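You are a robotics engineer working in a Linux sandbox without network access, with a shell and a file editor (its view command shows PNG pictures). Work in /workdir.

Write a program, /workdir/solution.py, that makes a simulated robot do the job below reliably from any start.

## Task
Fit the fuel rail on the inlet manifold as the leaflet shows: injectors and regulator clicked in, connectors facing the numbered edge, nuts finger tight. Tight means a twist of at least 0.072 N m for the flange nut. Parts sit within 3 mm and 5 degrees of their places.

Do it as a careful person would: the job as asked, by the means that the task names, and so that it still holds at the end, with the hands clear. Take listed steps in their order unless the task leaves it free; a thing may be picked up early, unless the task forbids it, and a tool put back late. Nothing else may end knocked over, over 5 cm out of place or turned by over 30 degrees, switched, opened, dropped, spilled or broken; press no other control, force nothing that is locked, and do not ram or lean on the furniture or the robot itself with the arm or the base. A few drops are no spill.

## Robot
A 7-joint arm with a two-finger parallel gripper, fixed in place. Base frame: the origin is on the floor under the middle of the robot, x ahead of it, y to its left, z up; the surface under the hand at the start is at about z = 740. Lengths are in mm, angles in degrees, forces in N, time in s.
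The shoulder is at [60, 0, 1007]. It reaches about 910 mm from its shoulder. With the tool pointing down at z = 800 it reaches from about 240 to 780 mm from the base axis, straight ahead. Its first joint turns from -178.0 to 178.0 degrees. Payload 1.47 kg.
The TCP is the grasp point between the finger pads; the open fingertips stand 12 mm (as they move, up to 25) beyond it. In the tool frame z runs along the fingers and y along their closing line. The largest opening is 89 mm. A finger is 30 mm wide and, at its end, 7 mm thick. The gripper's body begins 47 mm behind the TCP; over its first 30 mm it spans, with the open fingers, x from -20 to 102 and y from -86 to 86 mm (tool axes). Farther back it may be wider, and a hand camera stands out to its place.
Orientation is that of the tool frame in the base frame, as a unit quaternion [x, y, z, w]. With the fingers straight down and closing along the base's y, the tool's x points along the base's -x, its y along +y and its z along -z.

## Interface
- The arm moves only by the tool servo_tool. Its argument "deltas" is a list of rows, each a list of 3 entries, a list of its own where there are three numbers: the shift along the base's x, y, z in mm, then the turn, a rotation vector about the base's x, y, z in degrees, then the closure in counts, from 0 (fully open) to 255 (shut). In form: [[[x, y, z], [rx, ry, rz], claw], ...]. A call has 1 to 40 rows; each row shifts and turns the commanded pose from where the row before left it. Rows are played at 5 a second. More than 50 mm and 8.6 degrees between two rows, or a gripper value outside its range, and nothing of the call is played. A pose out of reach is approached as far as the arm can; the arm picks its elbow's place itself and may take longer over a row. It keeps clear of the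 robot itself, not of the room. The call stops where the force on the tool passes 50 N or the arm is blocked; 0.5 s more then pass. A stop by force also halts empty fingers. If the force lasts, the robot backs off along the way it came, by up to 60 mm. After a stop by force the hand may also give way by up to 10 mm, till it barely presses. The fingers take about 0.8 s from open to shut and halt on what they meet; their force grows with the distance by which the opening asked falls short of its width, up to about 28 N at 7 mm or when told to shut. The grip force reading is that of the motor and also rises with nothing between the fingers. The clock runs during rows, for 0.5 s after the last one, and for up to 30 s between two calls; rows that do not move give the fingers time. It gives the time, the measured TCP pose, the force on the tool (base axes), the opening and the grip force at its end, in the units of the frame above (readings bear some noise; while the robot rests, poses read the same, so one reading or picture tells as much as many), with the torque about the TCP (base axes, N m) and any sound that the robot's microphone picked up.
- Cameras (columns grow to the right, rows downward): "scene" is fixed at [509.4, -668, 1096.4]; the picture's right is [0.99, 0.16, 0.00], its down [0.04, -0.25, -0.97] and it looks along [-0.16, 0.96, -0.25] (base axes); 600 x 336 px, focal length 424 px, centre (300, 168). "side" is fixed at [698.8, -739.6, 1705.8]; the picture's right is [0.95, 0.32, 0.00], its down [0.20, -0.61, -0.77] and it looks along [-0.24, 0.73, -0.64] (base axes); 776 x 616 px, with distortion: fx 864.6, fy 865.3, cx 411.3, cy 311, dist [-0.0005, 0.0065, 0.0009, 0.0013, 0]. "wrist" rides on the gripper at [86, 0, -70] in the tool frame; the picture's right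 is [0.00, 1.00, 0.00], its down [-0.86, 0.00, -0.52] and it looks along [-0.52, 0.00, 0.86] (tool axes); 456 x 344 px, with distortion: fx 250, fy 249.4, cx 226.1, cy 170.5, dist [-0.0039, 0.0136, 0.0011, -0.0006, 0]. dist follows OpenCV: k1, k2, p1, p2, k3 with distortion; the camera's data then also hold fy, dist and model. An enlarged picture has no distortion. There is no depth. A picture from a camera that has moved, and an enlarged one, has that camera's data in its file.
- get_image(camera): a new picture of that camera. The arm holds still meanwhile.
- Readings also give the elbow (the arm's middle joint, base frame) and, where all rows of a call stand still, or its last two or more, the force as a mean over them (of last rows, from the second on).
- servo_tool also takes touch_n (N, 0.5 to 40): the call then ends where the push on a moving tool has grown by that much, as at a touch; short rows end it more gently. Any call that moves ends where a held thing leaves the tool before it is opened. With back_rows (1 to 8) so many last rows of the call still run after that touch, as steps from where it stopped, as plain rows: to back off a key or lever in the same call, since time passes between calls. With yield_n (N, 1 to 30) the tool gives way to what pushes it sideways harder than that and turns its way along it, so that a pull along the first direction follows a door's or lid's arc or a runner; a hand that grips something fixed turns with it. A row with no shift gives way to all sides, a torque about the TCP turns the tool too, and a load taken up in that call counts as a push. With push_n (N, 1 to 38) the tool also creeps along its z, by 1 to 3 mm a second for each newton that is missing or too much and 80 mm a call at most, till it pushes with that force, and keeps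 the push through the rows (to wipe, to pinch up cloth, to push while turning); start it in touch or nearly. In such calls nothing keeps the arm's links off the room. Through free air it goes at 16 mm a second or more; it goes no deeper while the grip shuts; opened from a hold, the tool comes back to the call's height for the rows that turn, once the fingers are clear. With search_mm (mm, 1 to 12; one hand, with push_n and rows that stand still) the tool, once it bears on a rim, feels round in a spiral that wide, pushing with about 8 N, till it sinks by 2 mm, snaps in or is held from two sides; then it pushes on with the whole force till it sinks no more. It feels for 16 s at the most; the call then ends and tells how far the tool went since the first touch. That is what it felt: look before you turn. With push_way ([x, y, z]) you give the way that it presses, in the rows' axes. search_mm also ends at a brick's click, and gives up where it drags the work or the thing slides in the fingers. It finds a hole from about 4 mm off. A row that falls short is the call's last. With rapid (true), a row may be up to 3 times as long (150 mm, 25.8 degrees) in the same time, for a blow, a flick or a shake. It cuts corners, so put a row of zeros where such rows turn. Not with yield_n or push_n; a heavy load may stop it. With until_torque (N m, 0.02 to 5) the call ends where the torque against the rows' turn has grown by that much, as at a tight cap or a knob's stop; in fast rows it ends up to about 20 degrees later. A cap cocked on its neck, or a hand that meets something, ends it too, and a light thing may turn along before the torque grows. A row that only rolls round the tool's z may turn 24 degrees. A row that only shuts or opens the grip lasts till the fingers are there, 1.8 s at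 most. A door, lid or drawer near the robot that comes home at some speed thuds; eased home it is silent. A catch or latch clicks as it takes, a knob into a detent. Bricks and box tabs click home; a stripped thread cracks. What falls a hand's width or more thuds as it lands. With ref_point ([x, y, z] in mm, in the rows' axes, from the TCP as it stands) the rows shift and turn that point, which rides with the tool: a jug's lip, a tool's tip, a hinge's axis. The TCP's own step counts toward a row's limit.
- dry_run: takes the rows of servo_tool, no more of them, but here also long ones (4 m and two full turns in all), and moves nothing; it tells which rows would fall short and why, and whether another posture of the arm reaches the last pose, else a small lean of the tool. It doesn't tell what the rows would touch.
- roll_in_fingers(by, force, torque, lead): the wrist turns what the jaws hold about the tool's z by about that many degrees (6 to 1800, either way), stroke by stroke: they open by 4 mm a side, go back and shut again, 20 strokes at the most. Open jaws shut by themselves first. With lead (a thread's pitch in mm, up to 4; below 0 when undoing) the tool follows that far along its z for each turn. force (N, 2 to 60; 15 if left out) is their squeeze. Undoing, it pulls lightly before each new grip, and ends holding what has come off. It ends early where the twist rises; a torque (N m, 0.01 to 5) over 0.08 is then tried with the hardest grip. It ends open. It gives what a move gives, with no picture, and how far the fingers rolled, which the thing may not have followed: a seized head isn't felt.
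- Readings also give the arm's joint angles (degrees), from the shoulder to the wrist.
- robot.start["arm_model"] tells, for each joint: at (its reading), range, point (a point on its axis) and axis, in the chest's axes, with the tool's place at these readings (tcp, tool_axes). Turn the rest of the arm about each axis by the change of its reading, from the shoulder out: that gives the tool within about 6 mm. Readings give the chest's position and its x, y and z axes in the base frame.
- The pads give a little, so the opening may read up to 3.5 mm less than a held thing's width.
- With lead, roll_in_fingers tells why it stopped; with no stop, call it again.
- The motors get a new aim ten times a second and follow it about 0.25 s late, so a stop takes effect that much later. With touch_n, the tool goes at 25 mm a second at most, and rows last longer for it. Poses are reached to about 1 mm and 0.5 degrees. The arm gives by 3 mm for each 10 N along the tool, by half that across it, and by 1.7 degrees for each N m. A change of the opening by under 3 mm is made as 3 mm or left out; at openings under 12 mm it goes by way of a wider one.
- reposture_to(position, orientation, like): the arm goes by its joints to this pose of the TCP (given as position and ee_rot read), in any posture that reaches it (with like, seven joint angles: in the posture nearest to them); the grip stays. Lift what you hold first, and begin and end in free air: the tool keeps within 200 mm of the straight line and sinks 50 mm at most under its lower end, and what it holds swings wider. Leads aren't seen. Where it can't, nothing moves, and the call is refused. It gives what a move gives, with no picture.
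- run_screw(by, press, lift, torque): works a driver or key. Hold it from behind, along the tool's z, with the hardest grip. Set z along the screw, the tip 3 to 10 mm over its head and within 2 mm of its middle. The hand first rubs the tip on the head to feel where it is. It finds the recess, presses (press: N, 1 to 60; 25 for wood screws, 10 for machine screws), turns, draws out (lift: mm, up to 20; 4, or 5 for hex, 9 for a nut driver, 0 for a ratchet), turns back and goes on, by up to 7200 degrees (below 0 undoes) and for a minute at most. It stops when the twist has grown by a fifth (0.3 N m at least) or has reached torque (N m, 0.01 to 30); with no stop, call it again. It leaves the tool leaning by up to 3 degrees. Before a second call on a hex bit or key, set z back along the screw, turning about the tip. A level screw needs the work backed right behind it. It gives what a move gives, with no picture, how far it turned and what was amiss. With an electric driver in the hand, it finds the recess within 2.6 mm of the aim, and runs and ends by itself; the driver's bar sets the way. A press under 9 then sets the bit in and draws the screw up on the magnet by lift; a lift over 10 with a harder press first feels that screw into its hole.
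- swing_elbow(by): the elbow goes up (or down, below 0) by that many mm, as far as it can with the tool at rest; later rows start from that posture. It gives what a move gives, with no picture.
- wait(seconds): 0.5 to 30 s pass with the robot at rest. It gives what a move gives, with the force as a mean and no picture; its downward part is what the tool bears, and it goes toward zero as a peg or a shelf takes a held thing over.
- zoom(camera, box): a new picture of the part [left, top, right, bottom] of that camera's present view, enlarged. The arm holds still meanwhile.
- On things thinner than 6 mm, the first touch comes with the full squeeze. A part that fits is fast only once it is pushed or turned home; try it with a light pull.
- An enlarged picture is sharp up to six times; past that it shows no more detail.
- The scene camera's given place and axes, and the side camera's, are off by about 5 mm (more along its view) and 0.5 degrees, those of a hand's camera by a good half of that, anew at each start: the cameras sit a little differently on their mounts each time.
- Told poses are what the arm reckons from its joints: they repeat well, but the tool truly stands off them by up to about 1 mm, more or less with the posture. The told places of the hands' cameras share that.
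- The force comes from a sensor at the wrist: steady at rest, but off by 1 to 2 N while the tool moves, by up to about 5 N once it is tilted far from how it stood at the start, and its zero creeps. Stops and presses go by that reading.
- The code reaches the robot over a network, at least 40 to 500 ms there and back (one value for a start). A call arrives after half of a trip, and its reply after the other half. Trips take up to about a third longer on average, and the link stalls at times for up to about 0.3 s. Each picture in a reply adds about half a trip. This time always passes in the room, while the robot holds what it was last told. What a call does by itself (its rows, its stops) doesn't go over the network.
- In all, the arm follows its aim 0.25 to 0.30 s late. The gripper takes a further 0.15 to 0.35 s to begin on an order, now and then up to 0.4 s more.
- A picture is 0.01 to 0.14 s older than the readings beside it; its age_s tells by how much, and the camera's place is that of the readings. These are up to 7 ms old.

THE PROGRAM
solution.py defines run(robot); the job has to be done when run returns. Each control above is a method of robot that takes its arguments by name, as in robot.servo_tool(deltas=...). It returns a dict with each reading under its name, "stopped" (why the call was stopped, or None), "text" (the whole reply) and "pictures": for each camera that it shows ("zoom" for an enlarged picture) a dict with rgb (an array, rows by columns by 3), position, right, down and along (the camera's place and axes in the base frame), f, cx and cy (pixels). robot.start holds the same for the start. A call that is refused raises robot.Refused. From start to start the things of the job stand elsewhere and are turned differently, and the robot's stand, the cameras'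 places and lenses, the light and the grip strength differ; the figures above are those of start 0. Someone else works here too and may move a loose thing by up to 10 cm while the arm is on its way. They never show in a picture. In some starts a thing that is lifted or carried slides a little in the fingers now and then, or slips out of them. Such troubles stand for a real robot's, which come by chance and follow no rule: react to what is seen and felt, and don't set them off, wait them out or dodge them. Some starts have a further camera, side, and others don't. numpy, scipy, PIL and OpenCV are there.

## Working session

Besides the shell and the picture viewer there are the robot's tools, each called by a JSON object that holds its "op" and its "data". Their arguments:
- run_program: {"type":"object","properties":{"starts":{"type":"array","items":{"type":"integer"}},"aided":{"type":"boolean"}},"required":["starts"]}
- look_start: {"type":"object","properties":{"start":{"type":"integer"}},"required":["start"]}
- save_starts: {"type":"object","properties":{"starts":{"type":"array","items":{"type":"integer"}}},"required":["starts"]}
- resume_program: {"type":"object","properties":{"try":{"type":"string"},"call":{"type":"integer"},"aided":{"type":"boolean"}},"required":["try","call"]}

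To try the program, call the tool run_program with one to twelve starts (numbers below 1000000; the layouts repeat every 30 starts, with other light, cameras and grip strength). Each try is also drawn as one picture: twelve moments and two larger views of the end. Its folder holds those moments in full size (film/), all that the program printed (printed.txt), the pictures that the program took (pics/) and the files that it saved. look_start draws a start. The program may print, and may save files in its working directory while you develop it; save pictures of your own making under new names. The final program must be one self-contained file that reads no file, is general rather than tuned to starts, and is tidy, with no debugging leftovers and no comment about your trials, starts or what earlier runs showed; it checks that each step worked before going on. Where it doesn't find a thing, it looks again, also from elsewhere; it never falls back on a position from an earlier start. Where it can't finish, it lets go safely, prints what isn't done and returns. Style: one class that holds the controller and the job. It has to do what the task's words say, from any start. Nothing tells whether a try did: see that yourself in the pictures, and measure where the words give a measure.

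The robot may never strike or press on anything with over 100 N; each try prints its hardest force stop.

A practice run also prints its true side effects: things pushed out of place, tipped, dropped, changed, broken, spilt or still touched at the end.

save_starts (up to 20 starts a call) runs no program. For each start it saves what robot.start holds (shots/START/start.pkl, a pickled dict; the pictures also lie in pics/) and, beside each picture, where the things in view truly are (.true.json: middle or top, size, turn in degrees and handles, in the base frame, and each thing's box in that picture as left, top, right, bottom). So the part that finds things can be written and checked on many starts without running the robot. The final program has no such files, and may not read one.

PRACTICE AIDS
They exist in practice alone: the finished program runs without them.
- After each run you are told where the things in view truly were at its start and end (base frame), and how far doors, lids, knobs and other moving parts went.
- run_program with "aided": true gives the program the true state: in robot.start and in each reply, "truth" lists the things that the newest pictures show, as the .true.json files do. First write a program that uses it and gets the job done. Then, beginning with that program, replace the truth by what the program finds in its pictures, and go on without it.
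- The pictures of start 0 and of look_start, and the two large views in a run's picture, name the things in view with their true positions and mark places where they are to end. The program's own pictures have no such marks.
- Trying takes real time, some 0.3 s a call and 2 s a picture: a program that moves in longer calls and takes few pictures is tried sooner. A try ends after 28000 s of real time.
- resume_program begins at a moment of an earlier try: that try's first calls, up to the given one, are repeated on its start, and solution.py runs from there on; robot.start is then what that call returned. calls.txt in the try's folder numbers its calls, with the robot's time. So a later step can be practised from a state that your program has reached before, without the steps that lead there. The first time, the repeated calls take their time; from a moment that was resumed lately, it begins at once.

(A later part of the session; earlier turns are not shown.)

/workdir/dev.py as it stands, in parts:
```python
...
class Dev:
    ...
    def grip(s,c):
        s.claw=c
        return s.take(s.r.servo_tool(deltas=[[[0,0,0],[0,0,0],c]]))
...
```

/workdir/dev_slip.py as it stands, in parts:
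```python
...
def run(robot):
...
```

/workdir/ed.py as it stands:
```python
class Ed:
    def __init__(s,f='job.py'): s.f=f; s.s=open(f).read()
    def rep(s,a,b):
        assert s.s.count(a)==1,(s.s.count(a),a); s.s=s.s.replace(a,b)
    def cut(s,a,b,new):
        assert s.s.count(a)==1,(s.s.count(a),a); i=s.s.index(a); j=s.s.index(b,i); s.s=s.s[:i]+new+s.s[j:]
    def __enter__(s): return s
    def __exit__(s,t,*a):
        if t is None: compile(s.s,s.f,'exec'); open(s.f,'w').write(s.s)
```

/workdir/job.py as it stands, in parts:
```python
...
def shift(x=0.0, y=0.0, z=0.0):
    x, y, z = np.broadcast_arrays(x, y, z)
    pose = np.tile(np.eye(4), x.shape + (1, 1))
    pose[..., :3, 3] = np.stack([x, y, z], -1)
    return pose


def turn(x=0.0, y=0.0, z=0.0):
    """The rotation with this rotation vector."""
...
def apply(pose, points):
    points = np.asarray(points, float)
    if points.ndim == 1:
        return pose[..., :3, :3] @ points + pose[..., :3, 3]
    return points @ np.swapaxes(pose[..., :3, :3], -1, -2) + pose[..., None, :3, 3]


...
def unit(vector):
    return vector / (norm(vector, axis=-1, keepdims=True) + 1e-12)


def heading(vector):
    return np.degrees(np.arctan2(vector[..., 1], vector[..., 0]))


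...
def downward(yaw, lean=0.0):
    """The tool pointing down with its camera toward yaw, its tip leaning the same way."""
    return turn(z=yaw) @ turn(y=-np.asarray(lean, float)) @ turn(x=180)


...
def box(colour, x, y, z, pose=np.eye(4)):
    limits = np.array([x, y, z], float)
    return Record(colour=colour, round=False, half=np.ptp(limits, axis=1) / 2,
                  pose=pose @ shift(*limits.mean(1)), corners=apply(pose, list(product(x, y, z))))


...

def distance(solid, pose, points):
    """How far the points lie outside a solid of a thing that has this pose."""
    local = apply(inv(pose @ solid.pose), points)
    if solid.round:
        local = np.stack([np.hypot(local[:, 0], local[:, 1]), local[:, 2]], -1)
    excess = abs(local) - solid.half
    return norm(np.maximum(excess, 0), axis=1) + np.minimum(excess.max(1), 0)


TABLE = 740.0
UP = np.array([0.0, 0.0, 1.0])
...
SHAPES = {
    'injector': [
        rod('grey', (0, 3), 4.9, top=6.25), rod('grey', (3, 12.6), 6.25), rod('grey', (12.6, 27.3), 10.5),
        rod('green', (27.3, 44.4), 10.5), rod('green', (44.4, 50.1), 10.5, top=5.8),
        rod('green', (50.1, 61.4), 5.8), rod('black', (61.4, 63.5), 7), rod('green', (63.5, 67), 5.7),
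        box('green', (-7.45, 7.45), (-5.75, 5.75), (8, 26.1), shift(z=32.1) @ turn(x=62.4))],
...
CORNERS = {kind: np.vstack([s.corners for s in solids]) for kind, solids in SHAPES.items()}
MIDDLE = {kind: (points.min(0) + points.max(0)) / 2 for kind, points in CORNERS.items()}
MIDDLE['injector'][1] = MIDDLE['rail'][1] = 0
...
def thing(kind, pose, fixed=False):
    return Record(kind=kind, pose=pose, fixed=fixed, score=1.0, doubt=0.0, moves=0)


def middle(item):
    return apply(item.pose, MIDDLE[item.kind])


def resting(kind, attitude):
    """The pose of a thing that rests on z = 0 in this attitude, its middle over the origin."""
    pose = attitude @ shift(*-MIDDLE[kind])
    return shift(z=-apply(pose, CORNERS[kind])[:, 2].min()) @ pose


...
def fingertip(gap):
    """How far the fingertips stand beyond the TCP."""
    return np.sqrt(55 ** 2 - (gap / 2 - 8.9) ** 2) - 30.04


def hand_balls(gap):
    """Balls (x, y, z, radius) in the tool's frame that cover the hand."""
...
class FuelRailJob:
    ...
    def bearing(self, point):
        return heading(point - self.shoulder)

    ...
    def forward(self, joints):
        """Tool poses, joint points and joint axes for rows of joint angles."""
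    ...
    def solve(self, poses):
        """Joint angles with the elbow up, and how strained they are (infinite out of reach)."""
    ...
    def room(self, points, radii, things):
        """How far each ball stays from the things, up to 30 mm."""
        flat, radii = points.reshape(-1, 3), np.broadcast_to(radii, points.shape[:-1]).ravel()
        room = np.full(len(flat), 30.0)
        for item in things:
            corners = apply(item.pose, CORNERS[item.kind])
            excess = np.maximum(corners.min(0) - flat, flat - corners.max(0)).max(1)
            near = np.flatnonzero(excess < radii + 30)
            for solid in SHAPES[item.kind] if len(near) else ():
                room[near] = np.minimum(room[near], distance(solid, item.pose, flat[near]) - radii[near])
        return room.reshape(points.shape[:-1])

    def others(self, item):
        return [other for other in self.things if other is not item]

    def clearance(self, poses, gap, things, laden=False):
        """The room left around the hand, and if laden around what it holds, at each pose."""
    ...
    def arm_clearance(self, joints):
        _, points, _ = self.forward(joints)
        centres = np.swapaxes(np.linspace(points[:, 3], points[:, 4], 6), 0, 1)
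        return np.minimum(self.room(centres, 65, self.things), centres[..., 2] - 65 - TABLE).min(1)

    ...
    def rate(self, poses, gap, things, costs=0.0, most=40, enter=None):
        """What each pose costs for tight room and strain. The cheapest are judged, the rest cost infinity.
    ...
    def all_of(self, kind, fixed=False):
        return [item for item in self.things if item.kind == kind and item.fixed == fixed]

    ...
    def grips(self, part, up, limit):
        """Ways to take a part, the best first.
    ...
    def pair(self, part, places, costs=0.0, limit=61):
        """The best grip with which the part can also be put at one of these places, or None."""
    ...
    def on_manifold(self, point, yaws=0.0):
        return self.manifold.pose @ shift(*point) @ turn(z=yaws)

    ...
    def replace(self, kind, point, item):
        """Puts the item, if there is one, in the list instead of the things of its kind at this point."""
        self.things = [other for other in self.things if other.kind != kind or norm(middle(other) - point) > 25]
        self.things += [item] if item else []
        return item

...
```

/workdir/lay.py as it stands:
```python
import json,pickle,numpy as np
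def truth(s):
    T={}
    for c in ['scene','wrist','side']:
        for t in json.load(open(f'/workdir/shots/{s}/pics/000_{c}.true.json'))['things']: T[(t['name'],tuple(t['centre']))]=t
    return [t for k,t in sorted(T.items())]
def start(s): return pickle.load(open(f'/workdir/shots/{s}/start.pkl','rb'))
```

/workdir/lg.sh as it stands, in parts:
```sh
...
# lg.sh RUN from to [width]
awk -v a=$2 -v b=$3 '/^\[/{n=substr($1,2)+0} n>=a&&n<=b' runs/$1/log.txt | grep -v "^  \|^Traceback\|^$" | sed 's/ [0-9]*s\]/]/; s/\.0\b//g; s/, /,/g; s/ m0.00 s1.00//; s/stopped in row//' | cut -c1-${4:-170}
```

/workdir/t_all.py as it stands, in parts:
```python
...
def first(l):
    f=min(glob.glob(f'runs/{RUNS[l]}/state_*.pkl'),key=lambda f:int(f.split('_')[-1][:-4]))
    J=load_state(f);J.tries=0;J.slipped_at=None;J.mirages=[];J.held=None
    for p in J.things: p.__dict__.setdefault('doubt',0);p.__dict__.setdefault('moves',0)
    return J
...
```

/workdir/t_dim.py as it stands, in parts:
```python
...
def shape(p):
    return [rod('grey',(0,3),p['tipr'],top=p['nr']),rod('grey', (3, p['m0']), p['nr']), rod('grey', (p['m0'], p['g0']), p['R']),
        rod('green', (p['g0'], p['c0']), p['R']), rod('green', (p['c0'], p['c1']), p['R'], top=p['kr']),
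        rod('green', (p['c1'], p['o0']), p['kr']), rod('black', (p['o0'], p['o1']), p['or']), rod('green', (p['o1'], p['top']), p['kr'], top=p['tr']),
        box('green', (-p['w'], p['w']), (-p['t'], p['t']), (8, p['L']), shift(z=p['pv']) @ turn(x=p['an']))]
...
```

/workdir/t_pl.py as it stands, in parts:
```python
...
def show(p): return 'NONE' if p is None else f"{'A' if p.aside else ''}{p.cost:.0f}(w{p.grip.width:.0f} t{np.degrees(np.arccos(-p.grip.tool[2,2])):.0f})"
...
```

View /workdir/runs/029_start24/pics/000_side.png

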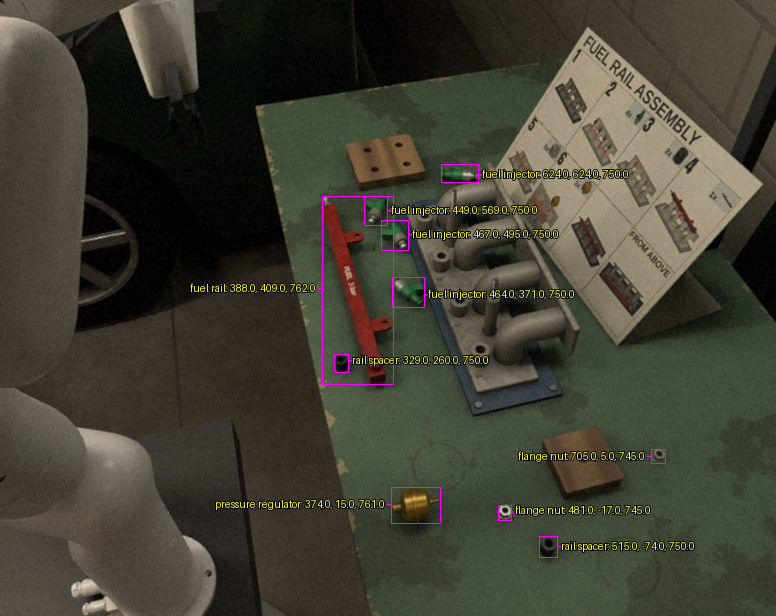

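```bash
cd /workdir; cat > t_c.py <<'E'
from t_all import *
from lay import truth
J=first(24)
p=J.all_of('injector')[0]
print(np.round(p.pose,2)); print(J.arm['range'], J.arm['point'],J.arm['tcp'])
c=apply(p.pose,(0,0,33.5));b=J.bearing(c)
for yawoff in (0,22,-22,45):
  for lean in (30,40,50,58,66,74):
    o=[]
    for roll in (0,180,90):
      T=shift(*c)@downward(b+yawoff,lean)@turn(z=roll)@shift(z=5-fingertip(67))
      q,st=J.solve(T[None]);F=J.forward(q)[0][0]
      o.append(f"{st[0]:.1f} miss {norm((F-T)[:3,3]):.0f} {np.round(q[0]).astype(int).tolist()} cl {J.clearance(T[None],74,J.others(p))[0]:.0f} arm {J.arm_clearance(q)[0]:.0f}")
    print(yawoff,lean,' | '.join(o[:2]))
print(heading(np.cross(UP,p.pose[:3,2]))-b)
E
time python3 t_c.py
```

```text
[[ 0.0000e+00 -3.5000e-01 -9.4000e-01  6.5349e+02]
 [-3.0000e-02 -9.4000e-01  3.5000e-01  6.0558e+02]
 [-1.0000e+00  3.0000e-02 -1.0000e-02  7.5082e+02]
 [ 0.0000e+00  0.0000e+00  0.0000e+00  1.0000e+00]]
[[-175.  175.]
 [-116.  118.]
 [-175.  175.]
 [  -3.  181.]
 [-175.  175.]
 [ -95.  178.]
 [-175.  175.]] [[ 60.    0.    0. ]
 [ 60.    0.    0. ]
 [ 71.4   4.9 292.7]
 [116.   32.5 290.5]
 [406.6 211.4 373.4]
 [406.6 211.4 373.4]
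 [471.3 251.4 276.4]] [471.3 251.6 126.6]
0 30 2.3 miss 0 [48, 77, 0, 40, 0, 33, 0] cl -9 arm 26 | inf miss 0 [48, 77, 0, 40, 0, 33, 180] cl -9 arm 26
0 40 inf miss 0 [48, 70, 0, 59, 0, 11, 0] cl -13 arm 19 | inf miss 0 [48, 70, 0, 59, 0, 11, 180] cl -18 arm 19
0 50 inf miss 0 [48, 71, 0, 66, 0, -6, 0] cl -15 arm 30 | inf miss 0 [48, 71, 0, 66, 0, -6, 180] cl -27 arm 30
0 58 inf miss 0 [48, 74, 0, 67, 0, -19, 0] cl -31 arm 6 | inf miss 0 [48, 74, 0, 67, 0, -19, -180] cl -39 arm 6
0 66 inf miss 0 [48, 78, 0, 65, 0, -29, 0] cl -37 arm -30 | inf miss 0 [48, 78, 0, 65, 0, -29, -180] cl -57 arm -30
0 74 inf miss 0 [48, 86, 0, 58, 0, -37, 0] cl -39 arm -56 | inf miss 0 [48, 85, 0, 58, 0, -37, -180] cl -74 arm -56
22 30 inf miss 1 [44, 86, 5, 23, 11, 45, -32] cl -3 arm 13 | inf miss 1 [44, 86, 5, 23, 11, 45, 148] cl -28 arm 13
22 40 4.9 miss 0 [44, 73, 4, 51, 33, 23, -52] cl -17 arm 7 | 5.8 miss 0 [44, 73, 4, 51, 33, 23, 128] cl -28 arm 7
22 50 inf miss 0 [39, 72, 16, 57, 50, 12, -78] cl -30 arm 12 | inf miss 0 [39, 72, 16, 57, 50, 12, 102] cl -27 arm 12
22 58 inf miss 0 [23, 80, 46, 64, 22, -2, -77] cl -42 arm 14 | inf miss 0 [23, 80, 46, 64, 22, -2, 103] cl -42 arm 14
22 66 inf miss 0 [14, 93, 60, 65, -19, -8, -57] cl -58 arm -17 | inf miss 0 [14, 93, 60, 65, -19, -8, 123] cl -58 arm -17
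22 74 inf miss 0 [11, 106, 76, 63, -34, -8, -62] cl -56 arm -33 | inf miss 0 [11, 106, 76, 63, -34, -8, 118] cl -74 arm -32
-22 30 inf miss 1 [51, 86, -5, 23, -11, 45, 32] cl 3 arm 30 | inf miss 1 [51, 86, -5, 23, -11, 45, -147] cl 3 arm 30
-22 40 4.9 miss 0 [51, 73, -4, 51, -33, 23, 52] cl 1 arm 30 | 5.8 miss 0 [51, 73, -4, 51, -33, 23, -128] cl -10 arm 30
-22 50 inf miss 0 [56, 72, -16, 57, -50, 12, 78] cl -3 arm 26 | inf miss 0 [56, 72, -16, 57, -50, 11, -102] cl -27 arm 26
-22 58 inf miss 0 [72, 80, -46, 64, -22, -2, 77] cl -4 arm 30 | inf miss 0 [73, 80, -46, 64, -22, -2, -103] cl -39 arm 30
-22 66 inf miss 0 [81, 93, -60, 65, 19, -8, 57] cl -11 arm -7 | inf miss 0 [81, 93, -60, 65, 19, -8, -123] cl -57 arm -7
-22 74 inf miss 0 [85, 106, -76, 63, 34, -8, 62] cl -19 arm -28 | inf miss 0 [85, 106, -76, 63, 34, -8, -118] cl -74 arm -28
45 30 inf miss 28 [39, 82, 14, 27, 11, 53, -59] cl -10 arm 21 | inf miss 28 [39, 82, 14, 27, 11, 53, 121] cl -27 arm 21
45 40 inf miss 14 [38, 83, 13, 30, 26, 47, -71] cl -22 arm 2 | inf miss 14 [38, 83, 13, 30, 26, 47, 109] cl -27 arm 2
45 50 5.0 miss 0 [39, 89, 5, 21, 49, 48, -82] cl -40 arm -13 | 5.2 miss 1 [39, 89, 5, 21, 49, 48, 98] cl -40 arm -13
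45 58 2.4 miss 0 [38, 84, 2, 33, 68, 46, -98] cl -45 arm -14 | 2.3 miss 0 [38, 84, 2, 33, 68, 46, 82] cl -45 arm -14
45 66 3.2 miss 0 [37, 85, 3, 35, 80, 48, -109] cl -50 arm -9 | 2.8 miss 0 [37, 85, 3, 35, 80, 48, 71] cl -57 arm -9
45 74 4.8 miss 0 [35, 88, 3, 33, 89, 52, -117] cl -56 arm -28 | 4.2 miss 0 [35, 88, 3, 33, 89, 52, 63] cl -74 arm -28
-158.03683073083795
real	0m1.805s
user	0m1.960s
sys	0m0.028s
```

```bash
cd /workdir; cat > t_d.py <<'E'
import os;os.environ['OMP_NUM_THREADS']='1';os.environ['OPENBLAS_NUM_THREADS']='1'
from t_all import *
from lay import truth
def fitted(J,stage):
    M=J.manifold.pose;L=[thing('injector',M@shift(*b-12.6*UP),True) for b in BOSSES]
    if stage>1: L+=[thing('spacer',M@shift(*s[:2],POST_TOP),True) for s in STUDS]+[thing('rail',M@shift(z=88),True)]
    return L
def one(l):
    J=first(l);base=[p for p in J.things if p.fixed or 'block' in p.kind or p.doubt<20];o=[]
    for kind,stage,gone in (('injector',0,()),('injector',1,()),('spacer',1,('injector',)),('rail',1,('injector','spacer')),('nut',2,('injector','spacer','rail')),('regulator',2,('injector','spacer','rail','nut'))):
        J.things=[p for p in base if p.kind not in gone]+(fitted(J,stage) if stage else [])
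        for p in [p for p in J.things if not p.fixed and (p.kind==kind or {p.kind,kind}==set(TINY) and False)]:
            G=J.grips(p,UP,61)
            c=G[0].cost if G else 999
            if c>20: o.append(f"{kind[:3]}{stage} {r1(apply(inv(J.manifold.pose),middle(p))[:2])} r{norm((middle(p)-J.shoulder)[:2]):.0f} c{c:.0f}")
    return f'{l}: '+'; '.join(o)
if __name__=='__main__':
    from multiprocessing import Pool
    for s in Pool(2).imap(one,eval(sys.argv[1])): print(s,flush=True)
E
time python3 t_d.py "range(30)"
```

```text
0: 
1: inj0 [-409.0, -102.3] r551 c22; inj1 [-409.0, -102.3] r551 c22
2: 
3: 
4: 
5: inj0 [-377.0, -174.8] r600 c28; inj0 [-388.8, -214.3] r593 c40; inj1 [-377.0, -174.8] r600 c28; inj1 [-388.8, -214.3] r593 c40
6: inj0 [-356.7, 65.2] r689 c23; inj1 [-356.7, 65.2] r689 c23
7: inj0 [-232.6, 106.9] r598 c21; inj1 [-232.6, 106.9] r598 c21
8: spa1 [208.5, 132.0] r762 c24
9: inj0 [-309.7, -133.0] r530 c21; inj0 [-117.6, 163.6] r710 c29; inj1 [-309.7, -133.0] r530 c21; inj1 [-117.6, 163.6] r710 c29
10: inj0 [-275.4, 2.9] r433 c22; inj1 [-275.4, 2.9] r433 c22
11: inj0 [-320.6, 16.3] r570 c23; inj1 [-320.6, 16.3] r570 c23; nut2 [89.1, -48.7] r540 c25
12: 
13: inj0 [-208.3, -28.0] r463 c22; inj1 [-208.3, -28.0] r463 c23
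14: 
15: inj0 [-157.9, -53.8] r358 c26; inj1 [-157.9, -53.8] r358 c30
16: 
17: 
18: 
19: 
Still running in the background as job /tmp/bash_jobs.1000/cab5a661b82d (pid 8693).
```

```bash
cd /workdir; tail -11 /tmp/bash_jobs.1000/cab5a661b82d/stdout; cat > t_c.py <<'E'
from t_d import *
J=first(29)
base=[p for p in J.things if p.fixed or 'block' in p.kind or p.doubt<20]
J.things=[p for p in base if p.kind not in ('injector','spacer','rail')]+fitted(J,2)
M=J.manifold.pose
p=min(J.all_of('nut'),key=lambda p:apply(inv(M),middle(p))[0]);p.pose=M@shift(-74.5,-41.9,0)
import cProfile
cProfile.run('G=J.grips(p,UP,61)','/tmp/prof');print(len(G))
import pstats;pstats.Stats('/tmp/prof').sort_stats('tottime').print_stats(8)
for lean in (0,15,30,42):
  for yaw in (90,-90):
    for across in (0,9,12):
      sg=1 if yaw==90 else -1
      T=M@shift(-74.5,-41.9,7)@downward(yaw,sg*lean)@shift(-sg*across,0,2.7-fingertip(13.8))
      tips=apply(T,[(x,0,fingertip(13.8)) for x in (-14,14)])[:,2].min()-TABLE
      b=hand_balls(20.8);r=J.room(apply(T,b[:,:3]),b[:,3],J.others(p))
      print(lean,yaw,across,'tip',r1(tips),'room',r1(r.min()),r1(b[r.argmin()]),r1(J.solve(T[None])[1]))
E
time python3 t_c.py
```

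```text
19: 
20: inj0 [-261.4, 13.9] r565 c22; inj1 [-261.4, 13.9] r565 c22
21: inj0 [-325.2, -9.2] r572 c28; inj1 [-325.2, -9.2] r572 c28
22: 
23: inj1 [-103.3, -56.2] r433 c27
24: inj0 [-266.6, 101.0] r835 c999; inj0 [-146.2, -45.5] r648 c23; inj1 [-266.6, 101.0] r835 c999; inj1 [-146.2, -45.5] r648 c28
25: inj0 [-401.2, -17.7] r443 c20; inj1 [-401.2, -17.7] r443 c20
26: 
27: 
28: 
29: nut2 [-74.2, -44.6] r435 c49
0
Sat Dec 26 09:50:13 2026    /tmp/prof

         81941 function calls (81933 primitive calls) in 2.315 seconds

   Ordered by: internal time
   List reduced from 176 to 8 due to restriction <8>

   ncalls  tottime  percall  cumtime  percall filename:lineno(function)
     1056    1.015    0.001    1.015    0.001 {method 'reduce' of 'numpy.ufunc' objects}
        8    0.498    0.062    2.209    0.276 /workdir/job.py:609(room)
      662    0.256    0.000    0.258    0.000 /workdir/job.py:42(apply)
      220    0.245    0.001    1.468    0.007 /workdir/job.py:93(distance)
      606    0.014    0.000    0.014    0.000 {built-in method builtins.abs}
     5434    0.009    0.000    0.009    0.000 {built-in method numpy.array}


0 90 0 tip 4.2 room -7.2 [91.0, 0.0, -83.0, 24.0] [3.3]
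0 90 9 tip 4.2 room -11.5 [91.0, 0.0, -83.0, 24.0] [3.7]
0 90 12 tip 4.2 room -12.3 [91.0, 0.0, -83.0, 24.0] [3.8]
0 -90 0 tip 4.2 room -14.8 [-45.0, -7.0, -91.0, 15.0] [inf]
0 -90 9 tip 4.2 room -14.8 [-45.0, -7.0, -91.0, 15.0] [inf]
0 -90 12 tip 4.2 room -14.8 [-45.0, -7.0, -91.0, 15.0] [inf]
15 90 0 tip 0.7 room -9.5 [91.0, 0.0, -83.0, 24.0] [inf]
15 90 9 tip -1.6 room -14.1 [91.0, 0.0, -83.0, 24.0] [inf]
15 90 12 tip -2.4 room -14.9 [91.0, 0.0, -83.0, 24.0] [inf]
15 -90 0 tip 0.7 room -1.3 [-11.5, 13.9, 21.4, 4.0] [inf]
15 -90 9 tip -1.6 room 2.7 [-11.5, 13.9, 21.4, 4.0] [inf]
15 -90 12 tip -2.4 room 5.6 [-11.5, 13.9, 21.4, 4.0] [inf]
30 90 0 tip -2.4 room 0.1 [91.0, 0.0, -83.0, 24.0] [inf]
30 90 9 tip -6.9 room -1.2 [91.0, 0.0, -83.0, 24.0] [inf]
30 90 12 tip -8.4 room -0.8 [91.0, 0.0, -83.0, 24.0] [inf]
30 -90 0 tip -2.4 room 1.0 [-5.8, -13.9, 21.4, 4.0] [inf]
30 -90 9 tip -6.9 room 3.2 [-11.5, -13.9, 21.4, 4.0] [inf]
30 -90 12 tip -8.4 room 5.7 [-11.5, 13.9, 21.4, 4.0] [inf]
42 90 0 tip -4.4 room 2.2 [5.8, 13.9, 21.4, 4.0] [inf]
42 90 9 tip -10.5 room 3.7 [11.5, -13.9, 21.4, 4.0] [inf]
42 90 12 tip -12.5 room 5.8 [11.5, -13.9, 21.4, 4.0] [inf]
42 -90 0 tip -4.4 room 2.2 [-5.8, 13.9, 21.4, 4.0] [inf]
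42 -90 9 tip -10.5 room 3.7 [-11.5, -13.9, 21.4, 4.0] [inf]
42 -90 12 tip -12.5 room 5.8 [-11.5, 13.9, 21.4, 4.0] [inf]
real	0m3.294s
user	0m2.837s
sys	0m0.376s
```

```bash
cd /workdir; cat > t_c.py <<'E'
from t_d import *
def shove(J,part):
    centre=middle(part);b=J.bearing(centre)
    yaw,lean,roll,way=np.array(list(product(range(0,360,20),(0,15,25,32,40,50),(0,90,-90,180),range(0,360,30)))).T
    tools=shift(*centre)@downward(b+yaw,lean)@turn(z=roll)
    balls=hand_balls(0)
    low=(apply(tools,balls[:,:3])[...,2]-balls[:,3]).min(1)
    ways=turn(z=b+way)[:,:3,0]
    tools=tools@shift(z=-fingertip(0))
    low=(apply(tools,balls[:,:3])[...,2]-balls[:,3]).min(1)
    tools=shift(z=TABLE+3-low)@tools
    ok=np.isfinite(J.solve(tools[::12])[1]).repeat(12);tools,ways,yaw,lean,roll,way=[x[ok] for x in (tools,ways,yaw,lean,roll,way)]
    print(len(tools))
    starts=tools.copy()
    for _ in range(15):
        touching=J.room(apply(starts,balls[:,:3]),balls[:,3],[part]).min(1)<3
        starts[touching]=shift(*(-4*ways[touching]).T)@starts[touching]
    ends=shift(*(50*ways).T)@starts
    c=J.rate(starts,0,J.things,0,500,'aslant')
    c=J.rate(ends,0,J.others(part),c,500)
    for i in np.argsort(c)[:25]:
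        if np.isfinite(c[i]): print(round(c[i],1),yaw[i],lean[i],roll[i],'way',way[i],r1(norm((starts[i]-tools[i])[:3,3])),np.round(J.solve(starts[i][None])[0][0]))
J=first(24);shove(J,J.all_of('injector')[0])
print([(t.kind,r1(apply(inv(J.manifold.pose),t.pose[:3,3])),r1(heading(t.pose[:3,0]))) for t in J.things if t.kind in('leaflet','injector block')])
E
time python3 t_c.py
```

```text
396
15.5 320 50 0 way 330 28.0 [ 57.  67.  -3.  58. -65.  36.  98.]
15.8 340 40 0 way 330 32.0 [ 55.  62.  -8.  69. -37.  15.  59.]
18.1 320 40 -90 way 90 52.0 [ 50.  78.  -2.  38. -40.  40. -22.]
19.8 340 40 0 way 240 40.0 [ 53.  78.  -2.  39. -30.  29.  48.]
19.8 320 50 0 way 60 24.0 [ 54.  70.  -3.  55. -63.  35.  94.]
20.2 320 40 0 way 90 44.0 [ 51.  78.  -2.  38. -40.  40.  68.]
25.4 0 32 0 way 330 36.0 [49. 62. -0. 68. -2. 18.  3.]
[('leaflet', [-44.7, 184.8, 0.0], -82.6), ('injector block', [-340.6, -19.7, 0.1], 0.4)]
real	0m1.819s
user	0m1.717s
sys	0m0.091s
```

```bash
cd /workdir; cat > t_c.py <<'E'
from t_d import *
J=first(24);part=J.all_of('injector')[0]
from lay import truth
for skew in (0,10,20,30):
 for s,width in ((20,21),(36,21),(56,12)):
  centre=apply(part.pose,(0,0,s));ax=unit(part.pose[:3,2]*[1,1,0])
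  tilt,lean,across,depth,flip=np.array(list(product((0,8,15,20),(30,36,42,50,58,64,70),(0,5,-5,9,-9,12,-12),(2.7,4.5),(0,180)))).T
  h=heading(-ax)+skew
  tools=shift(*centre)@turn(z=h)@turn(x=tilt)@downward(0*lean,lean)@turn(z=flip)@shift(across,0,depth-fingertip(width))
  tips=[(x,y,fingertip(width)) for x in (-14,14) for y in (-width/2-7,width/2+7)]
  ok=apply(tools,tips)[...,2].min(1)>TABLE+1.8
  q,st=J.solve(tools);cl=J.clearance(tools,width+7+skew/2,J.others(part));arm=J.arm_clearance(q)
  g=ok&np.isfinite(st)
  print('skew',skew,'s',s,'tips ok',ok.sum(),'reach',g.sum(),'clear',(g&(cl>.5)).sum(),'arm',(g&(cl>.5)&(arm>10)).sum(),[(int(tilt[i]),int(lean[i]),int(flip[i]),round(st[i],1),round(cl[i]),round(arm[i]),round(q[i,3])) for i in np.flatnonzero(g)[np.argsort((st-np.minimum(cl,6)-np.minimum(arm,10))[g])][:4]])
E
time python3 t_c.py
```

```text
skew 0 s 20 tips ok 132 reach 0 clear 0 arm 0 []
skew 0 s 36 tips ok 126 reach 0 clear 0 arm 0 []
skew 0 s 56 tips ok 160 reach 6 clear 4 arm 4 [(20, 30, 180, np.float64(1.4), 10, 30, 33), (20, 30, 0, np.float64(1.7), 10, 30, 33), (20, 36, 0, np.float64(2.1), 10, 30, 32), (20, 42, 0, np.float64(4.1), 10, 30, 25)]
skew 10 s 20 tips ok 132 reach 6 clear 3 arm 3 [(15, 50, 0, np.float64(3.8), 11, 30, 26), (15, 42, 0, np.float64(5.0), 11, 30, 22), (15, 58, 0, np.float64(5.5), 6, 30, 21), (15, 42, 180, np.float64(5.0), -10, 30, 22)]
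skew 10 s 36 tips ok 126 reach 10 clear 6 arm 6 [(15, 50, 0, np.float64(1.6), 10, 30, 34), (15, 42, 0, np.float64(1.8), 10, 30, 33), (15, 36, 0, np.float64(3.6), 10, 30, 26), (15, 58, 0, np.float64(3.9), 5, 30, 28)]
skew 10 s 56 tips ok 160 reach 46 clear 22 arm 22 [(15, 50, 0, np.float64(1.2), 10, 30, 38), (15, 50, 0, np.float64(1.2), 11, 30, 39), (15, 36, 0, np.float64(1.3), 10, 30, 35), (15, 36, 0, np.float64(1.3), 11, 30, 37)]
skew 20 s 20 tips ok 132 reach 68 clear 27 arm 27 [(8, 50, 0, np.float64(1.9), 12, 30, 36), (8, 50, 0, np.float64(2.0), 13, 30, 37), (8, 50, 0, np.float64(2.0), 11, 30, 38), (8, 58, 0, np.float64(2.8), 12, 30, 39)]
skew 20 s 36 tips ok 126 reach 74 clear 22 arm 22 [(8, 42, 0, np.float64(1.6), 11, 30, 36), (8, 42, 0, np.float64(1.7), 13, 30, 34), (8, 50, 0, np.float64(2.0), 12, 30, 40), (8, 50, 0, np.float64(2.0), 13, 30, 41)]
skew 20 s 56 tips ok 160 reach 116 clear 44 arm 44 [(8, 36, 0, np.float64(1.6), 11, 30, 33), (8, 42, 0, np.float64(1.6), 11, 30, 39), (8, 42, 0, np.float64(1.7), 13, 30, 40), (8, 42, 0, np.float64(1.7), 11, 30, 41)]
skew 30 s 20 tips ok 132 reach 102 clear 52 arm 52 [(8, 36, 0, np.float64(2.4), 9, 30, 35), (0, 42, 0, np.float64(2.6), 12, 30, 31), (8, 36, 0, np.float64(2.6), 9, 30, 37), (0, 50, 0, np.float64(2.7), 15, 30, 40)]
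skew 30 s 36 tips ok 126 reach 99 clear 51 arm 51 [(0, 42, 0, np.float64(1.5), 14, 30, 35), (0, 42, 0, np.float64(1.7), 12, 30, 37), (0, 42, 0, np.float64(1.8), 13, 30, 34), (0, 42, 0, np.float64(1.9), 16, 30, 33)]
skew 30 s 56 tips ok 160 reach 133 clear 61 arm 61 [(8, 30, 0, np.float64(1.4), 11, 30, 36), (8, 30, 0, np.float64(1.5), 10, 30, 34), (0, 42, 0, np.float64(1.6), 14, 30, 38), (0, 42, 0, np.float64(1.6), 14, 30, 39)]
real	0m6.524s
user	0m5.479s
sys	0m0.926s
```

```bash
cd /workdir; cp job.py job_v6.py; cat > /tmp/e.py <<'E'
from ed import Ed
with Ed() as e:
    e.cut('def distance(solid, pose, points):','TABLE = 740.0','''def distance(solid, pose, columns):
    """How far points, given as columns, lie outside a solid of a thing that has this pose."""
    back = inv(pose @ solid.pose)
    local = back[:3, :3] @ columns + back[:3, 3:]
    if solid.round:
        local = np.array([norm(local[:2], axis=0), local[2]])
    excess = abs(local) - solid.half[:, None]
    return norm(np.maximum(excess, 0), axis=0) + np.minimum(excess.max(0), 0)


''')
    e.cut('        flat, radii = points.reshape(-1, 3), np.broadcast','    def others(self','''        columns, radii = points.reshape(-1, 3).T.copy(), np.broadcast_to(radii, points.shape[:-1]).ravel()
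        room = np.full(len(radii), 30.0)
        for item in things:
            near = np.flatnonzero(distance(BOUNDS[item.kind], item.pose, columns) < radii + 30)
            if len(near):
                close = columns[:, near]
                least = np.min([distance(solid, item.pose, close) for solid in SHAPES[item.kind]], axis=0)
                room[near] = np.minimum(room[near], least - radii[near])
        return room.reshape(points.shape[:-1])

''')
    e.rep("MIDDLE = {kind:","BOUNDS = {kind: box(None, *zip(points.min(0), points.max(0))) for kind, points in CORNERS.items()}\nMIDDLE = {kind:")
E
PYTHONPATH=. python3 /tmp/e.py; cat > t_c.py <<'E'
from t_d import *
J=first(29)
base=[p for p in J.things if p.fixed or 'block' in p.kind or p.doubt<20]
J.things=[p for p in base if p.kind not in ('injector','spacer','rail')]+fitted(J,2)
M=J.manifold.pose
p=min(J.all_of('nut'),key=lambda p:apply(inv(M),middle(p))[0]);p.pose=M@shift(-74.5,-48.9,0)
import cProfile
cProfile.run('G=J.grips(p,UP,61)','/tmp/prof');print(len(G),G[0].cost)
import pstats;pstats.Stats('/tmp/prof').sort_stats('tottime').print_stats(6)
E
time python3 t_c.py
```

```text
38 36.19552093456735
Sat Dec 26 09:53:11 2026    /tmp/prof

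         195130 function calls (195122 primitive calls) in 0.821 seconds

   Ordered by: internal time
   List reduced from 182 to 6 due to restriction <6>

   ncalls  tottime  percall  cumtime  percall filename:lineno(function)
     1501    0.223    0.000    0.461    0.000 /workdir/job.py:93(distance)
     4780    0.130    0.000    0.130    0.000 {method 'reduce' of 'numpy.ufunc' objects}
       30    0.042    0.001    0.575    0.019 /workdir/job.py:611(room)
      718    0.025    0.000    0.026    0.000 /workdir/job.py:42(apply)
    11000    0.024    0.000    0.024    0.000 {built-in method numpy.array}


real	0m1.621s
user	0m1.329s
sys	0m0.185s
```

```bash
cd /workdir; cat > t_c.py <<'E'
from t_d import *
for l in (15,29,22):
  J=first(l);M=J.manifold.pose
  base=[p for p in J.things if p.fixed]
  for kind,stage,ys in (('spacer',1,(-43,)),('nut',1,(-42,)),('nut',2,(-42,-47,-52,-60))):
   for y in ys:
    o=[]
    for x in (-190,-145,-96,-48,0,72,145):
        J.things=base+fitted(J,stage);p=thing(kind,M@shift(x,y,0));G=J.grips(p,UP,61);o.append(round(G[0].cost) if G else None)
    print(l,kind,stage,y,o,flush=True)
  for stage in (0,1,2):
   for kind in ('regulator','injector')[:2-(stage==2)]:
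    for yaw in (0,90):
     o=[]
     for x in (-145,-96,0):
        J.things=base+(fitted(J,stage) if stage else []);P=turn(z=yaw)@resting(kind,turn(y=90));P=shift(x,-34-apply(P,CORNERS[kind])[:,1].max())@P
        G=J.grips(thing(kind,M@P),UP,61);o.append(round(G[0].cost) if G else None)
     print(l,kind,stage,yaw,o,flush=True)
E
time python3 t_c.py
```

```text
15 spacer 1 -43 [16, 16, 28, 16, 15, 17, 13]
15 nut 1 -42 [20, 25, None, 25, 19, 21, 19]
15 nut 2 -42 [None, None, None, None, 44, 34, 31]
15 nut 2 -47 [43, None, 42, 40, 33, 27, 25]
15 nut 2 -52 [32, 35, 31, 28, 26, 22, 19]
15 nut 2 -60 [17, 18, 21, 16, 17, 15, 14]
15 regulator 0 0 [20, 14, 12]
15 regulator 0 90 [9, 10, 2]
15 injector 0 0 [31, 30, 15]
15 injector 0 90 [13, 17, 7]
15 regulator 1 0 [23, 16, 13]
15 regulator 1 90 [10, 12, 3]
15 injector 1 0 [32, 34, 21]
15 injector 1 90 [17, 17, 8]
15 regulator 2 0 [34, 43, 31]
15 regulator 2 90 [15, 13, 11]
29 spacer 1 -43 [13, 13, 27, 13, 13, 17, 12]
29 nut 1 -42 [17, 23, None, 23, 17, 21, 20]
29 nut 2 -42 [None, None, None, None, None, 42, 33]
29 nut 2 -47 [40, 42, 43, 41, 39, 31, 27]
29 nut 2 -52 [29, 30, 31, 29, 28, 24, 21]
29 nut 2 -60 [15, 16, 22, 16, 18, 15, 15]
29 regulator 0 0 [17, 14, 11]
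29 regulator 0 90 [6, 10, 2]
29 injector 0 0 [23, 29, 15]
29 injector 0 90 [10, 19, 5]
29 regulator 1 0 [20, 15, 13]
29 regulator 1 90 [7, 11, 3]
29 injector 1 0 [26, 32, 19]
29 injector 1 90 [13, 19, 6]
29 regulator 2 0 [33, None, 31]
29 regulator 2 90 [12, 13, 10]
22 spacer 1 -43 [11, 12, 24, 12, 12, 18, 11]
22 nut 1 -42 [15, 21, None, 21, 16, 27, 20]
22 nut 2 -42 [None, None, None, None, None, None, 41]
22 nut 2 -47 [33, 39, 40, 42, 40, 33, 30]
22 nut 2 -52 [25, 27, 29, 30, 29, 26, 23]
22 nut 2 -60 [15, 15, 19, 17, 19, 17, 15]
22 regulator 0 0 [15, 12, 12]
22 regulator 0 90 [4, 9, 1]
22 injector 0 0 [18, 28, 14]
22 injector 0 90 [8, 15, 4]
22 regulator 1 0 [18, 13, 13]
22 regulator 1 90 [5, 9, 1]
22 injector 1 0 [23, 30, 17]
22 injector 1 90 [11, 15, 5]
22 regulator 2 0 [32, None, 35]
22 regulator 2 90 [10, 11, 11]
real	4m40.651s
user	4m14.591s
sys	0m24.516s
```

```bash
cd /workdir; cat > t_c.py <<'E'
from t_d import *
J=first(24);M=J.manifold.pose;base=J.things
for bi in range(4):
  seat=J.on_manifold(BOSSES[bi]-12.6*UP)
  for yaw in (-120,-90,-75,90,120):
    p=thing('injector',seat@turn(z=yaw),True);J.things=base+fitted(J,1)[:bi]+[p]
    pl=J.pair(p,seat[None],limit=0)
    print(bi,yaw,show(pl),pl and (pl.grip.gap,round(heading((inv(M)@pl.grip.tool)[:3,1])),r1(apply(inv(p.pose),apply(pl.grip.tool,(0,0,fingertip(pl.grip.width)))))),'self room',r1(J.room(apply(p.pose,SHAPES['injector'][-1].corners),0,[J.manifold]).min()),flush=True)
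E
time python3 t_c.py
```

```text
0 -120 20(w12 t0) (26, 0, [0.0, 0.0, 50.0]) self room 8.8
0 -90 19(w12 t0) (26, 0, [0.0, 0.0, 50.0]) self room 13.9
0 -75 19(w12 t0) (26, 0, [0.0, 0.0, 50.0]) self room 15.6
0 90 21(w12 t0) (26, 15, [0.0, 0.0, 50.0]) self room 13.9
0 120 21(w12 t0) (26, 45, [0.0, 0.0, 50.0]) self room 8.8
1 -120 20(w12 t0) (26, 0, [0.0, 0.0, 50.0]) self room 8.8
1 -90 19(w12 t0) (26, 0, [0.0, 0.0, 50.0]) self room 13.9
1 -75 19(w12 t0) (26, 0, [0.0, 0.0, 50.0]) self room 15.6
1 90 20(w12 t0) (26, 0, [0.0, 0.0, 50.0]) self room 13.9
1 120 21(w12 t0) (26, 30, [0.0, 0.0, 50.0]) self room 8.8
2 -120 20(w12 t0) (26, 0, [0.0, 0.0, 50.0]) self room 8.8
2 -90 19(w12 t0) (26, 0, [0.0, 0.0, 50.0]) self room 13.9
2 -75 19(w12 t0) (26, 0, [0.0, 0.0, 50.0]) self room 15.6
2 90 20(w12 t0) (26, 0, [0.0, 0.0, 50.0]) self room 13.9
2 120 21(w12 t0) (26, 45, [0.0, 0.0, 50.0]) self room 8.8
3 -120 20(w12 t0) (26, 0, [0.0, 0.0, 50.0]) self room 8.8
3 -90 19(w12 t0) (26, 0, [0.0, 0.0, 50.0]) self room 13.9
3 -75 19(w12 t0) (26, 0, [0.0, 0.0, 50.0]) self room 15.6
3 90 20(w12 t0) (26, 0, [0.0, 0.0, 50.0]) self room 13.9
3 120 20(w12 t0) (26, 15, [0.0, 0.0, 50.0]) self room 8.8
real	0m9.624s
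user	0m8.765s
sys	0m0.568s
```

```bash
cd /workdir; grep -n "fit_rail" runs/027_start79/log.txt | head -3; awk '/fit_rail/{f=1} f' runs/027_start79/log.txt | grep -v "^  \|^Traceback\|^$" | sed 's/ [0-9]*s\]/]/; s/\.0\b//g; s/, /,/g; s/ m0.00 s1.00//; s/stopped in row//' | cut -c1-190 | head -60
```

```text
91:[312 706s] >> fit_rail
103:[367 812s] >> fit_rail
111:[416 909s] >> fit_rail
[312] >> fit_rail
[317] examine True rail@[406.8,242.2,762] ax[0,0,1] yaw145.3 m0.74 s0.85 T[-1.6,1.1,-0] y145 t0
[317]   plan 6.1 False
[322] take rail gap 22.9 w 22 cost 5 z [0,-0,-1] err [-0.6,-0.7,0.3]
[325]   ins [ 0.4  0.4 17.8] [-0.2  0.2  0. ] [0.6,-0.1,-3.4]
[326]   ins [-0.3  0.   0. ] [ 0.2 -0.2  0. ] [1.9,1,2.7]
[327]   press False [ 0.1  0.1 -0.1] [0. 0. 0.] [-1.4,-1.7,11.1] [-0.19,0.17,0.02]
[339]   rail 0.78 [[0.3,-0.5,-2.8],[-0,-0.8,-1]]
[345] take rail gap 23.9 w 22 cost 2.5 z [-0.06,-0.07,-1] err [-0,0.6,0.3]
[346]    !  4: the held thing left the tool; the commande None [] [440.5,368.7,902.3] F [1,0.3,0] gap 0
[346] Trying again: the rail slipped.
[367] survey inj2 reg2 rai29 reg1 nut2 nut147(17) spa76(22) spa53(24) spa129(26)
[367] >> fit_rail
[378]   rail 0.09 [[-5,-9.7,17],[-14.6,-16.8,-5.8]]
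[383] examine True rail@[415.6,308.6,761.6] ax[0,0,1] yaw134.5 m0.80 s0.61 T[-24.1,24.7,-6.6] y-45 t178
[383]   plan 6.8 False
[389] take rail gap 23.2 w 22 cost 5.8 z [0,-0,-1] err [0.1,-0.1,0.5]
[391] Trying again: the arm fell short.
[397] put_down [0.7,0.8,-0.2]
[416] survey inj2 reg2 rai28 reg0 nut3 spa71(14) nut2(16) nut248(21) spa65(22) spa71(25)
[416] >> fit_rail
[425]   rail 0 [[0,0,8],[0,0,8]]
[430] examine True rail@[542.1,126.8,761.6] ax[0,0,1] yaw134.4 m0.81 s0.65 T[-20.6,21.5,-6.6] y-46 t178
[430]   plan 4.2 False
[435] take rail gap 22.9 w 22 cost 3.2 z [0,-0,-1] err [-0.9,0.8,-0.3]
[437]    !  4: the held thing left the tool; the commande None [] [530.4,138.4,914.5] F [0.8,0.4,0.2] gap 0
[437] Trying again: the rail slipped.
[456] survey inj2 reg2 rai28 reg1 nut1 spa267(16) spa127(19) nut707(20) spa294(24) nut751(29) spa304(31)
[456] >> fit_rail
[465]   rail 0 [[0,0,8],[0,0,8]]
[474] examine False rail@[543.1,127.7,762] ax[-0,0,1] yaw134.2 m0.81 s0.63 T[-19.5,20.5,-7] y-46 t178
[474] Trying again: the rail is not where it was seen.
[494] survey inj2 reg2 rai30(26) reg1 nut1(1) spa128(18) spa268(23) spa272(30) spa265(32) spa296(33) nut246(33) nut2(34)
[494] >> fit_rail
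[503]   rail 0 [[0,0,8],[0,0,8]]
[508] examine True rail@[546.6,124.2,761.6] ax[0,0,1] yaw134.1 m0.81 s0.67 T[-23.1,24,-6.6] y-46 t178
[508]   plan 4.1 False
[513] take rail gap 22.9 w 22 cost 3.1 z [0,-0,-1] err [0.5,0.4,0.5]
[514]    !  4: the held thing left the tool; the commande None [] [536.9,135.7,820.3] F [0.8,0.1,-0.1] gap 0
[514] Trying again: the rail slipped.
[535] survey inj2 reg2 rai3 reg0 nut1 spa128(18) spa268(24) nut103(26) spa273(27) spa129(29) spa268(34) spa82(34) spa55(34)
[535] >> fit_rail
[547]   rail 0.05 [[-6.3,-6.6,27.3],[-4.7,-4.8,21.4]]
[552] examine False rail@[545.4,172.9,751] ax[-0.69,-0.73,-0] yaw-43.2 m0.77 s0.78 T[-0.4,-2.9,-0.1] y-43 t90
[552] Trying again: the rail is not where it was seen.
[572] survey inj2 reg2 rai3(26) reg1 nut2 spa128(21) spa268(24) spa129(30) nut271(30) spa290(31) spa274(31) nut332(33) spa130(33) spa577(34)
[572] >> fit_rail
[583]   rail 0.06 [[-6.4,-6.7,27.4],[-4.7,-4.8,21.5]]
[589] examine False rail@[545.2,172.7,751] ax[-0.69,-0.73,-0] yaw-43.3 m0.74 s0.75 T[-0.2,-2.7,-0.1] y-43 t90
[589] Trying again: no rail can be taken.
[611] survey inj2 reg2 rai3(51) reg3 nut2 spa127(23) spa275(24) spa130(26) spa288(30) spa268(31) spa301(32) nut395(34) spa130(34) spa577(34) spa517(34)
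[611] >> fit_rail
[622]   rail 0.05 [[-6.2,-6.4,26.8],[-4.5,-4.6,21]]
[628] examine False rail@[545.3,172.7,751] ax[-0.69,-0.73,-0] yaw-43.3 m0.74 s0.75 T[-0.3,-2.7,-0.1] y-43 t90
[628] Trying again: no rail can be taken.
[649] survey inj2 reg2 rai3(76) reg1 nut2 spa128(10) spa266(24) spa111(26) spa130(27) spa299(30) spa268(31) nut334(32) spa279(32) nut108(33) spa581(34) nut346(34)
[649] >> fit_rail
[658]   rail 0.05 [[-6.1,-6.3,26.6],[-4.4,-4.5,20.9]]
[663] examine False rail@[545.5,172.6,751] ax[-0.69,-0.73,-0] yaw-43.4 m0.78 s0.77 T[-0.5,-2.6,-0.1] y-43 t90
[663] Trying again: no rail can be taken.
```

```bash
cd /workdir; python3 - <<'E'
import glob,re,collections
tk=collections.Counter();sl=collections.Counter();per=[]
for f in sorted(glob.glob('runs/02[2378]_start*/log.txt')):
    t=open(f).read()
    a=re.findall(r'\] take (\w+)',t);b=re.findall(r'Trying again: the (\w+) slipped',t)
    tk.update(a);sl.update(b);per.append(f"{f.split('/')[1][4:].replace('start','')}:{len(b)}/{len(a)}")
print(tk,sl);print(' '.join(per))
E
grep -h -B2 "left the tool" runs/027_start81/log.txt runs/023_start75/log.txt | cut -c1-200
```

```text
Counter({'injector': 499, 'spacer': 89, 'regulator': 87, 'nut': 67, 'rail': 38}) Counter({'injector': 12, 'spacer': 8, 'nut': 5, 'regulator': 5, 'rail': 5})
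60:7/36 61:0/57 62:0/21 63:3/23 64:0/19 65:0/19 66:0/19 67:0/20 68:1/12 69:0/20 70:0/6 71:0/15 61:0/18 64:0/19 68:4/23 70:1/39 71:0/19 72:1/17 73:0/20 74:0/18 75:2/18 76:0/18 77:0/17 78:1/18 68:3/19 79:3/17 80:0/20 81:1/8 82:0/21 83:0/17 84:0/46 85:2/21 86:2/24 87:0/16 88:4/17 89:0/14 60:0/10 68:0/5 79:0/10 88:0/4
[199 480s]   plan 14.8 False
[204 492s] take injector gap 37.6 w 37.4 cost 13.7 z [0.74, -0.41, -0.53] err [0.1, 0.6, -0.1]
[206 495s]    ! stopped in row 5: the held thing left the tool; the commande None [] [457.3, 443.7, 856.5] F [-0.7, 0.2, 1.5] gap 18.0
--
[323 818s]   plan 3.0 False
[328 828s] take spacer gap 18.3 w 19 cost 1.6 z [0.0, 0.0, -1.0] err [0.3, 0.3, -0.2]
[330 833s]    ! stopped in row 15: the held thing left the tool; the command thud [] [493.2, -250.5, 917.1] F [-0.5, 0.0, 0.0] gap 0.0
--
[519 1545s]   plan 17.4 False
[524 1558s] take regulator gap 41.9 w 42 cost 7.5 z [0.64, 0.19, -0.74] err [-0.5, 0.4, -0.0]
[526 1561s]    ! stopped in row 7: the held thing left the tool; the commande None [] [368.8, -395.8, 816.9] F [-0.6, 0.1, 0.7] gap 31.3
```

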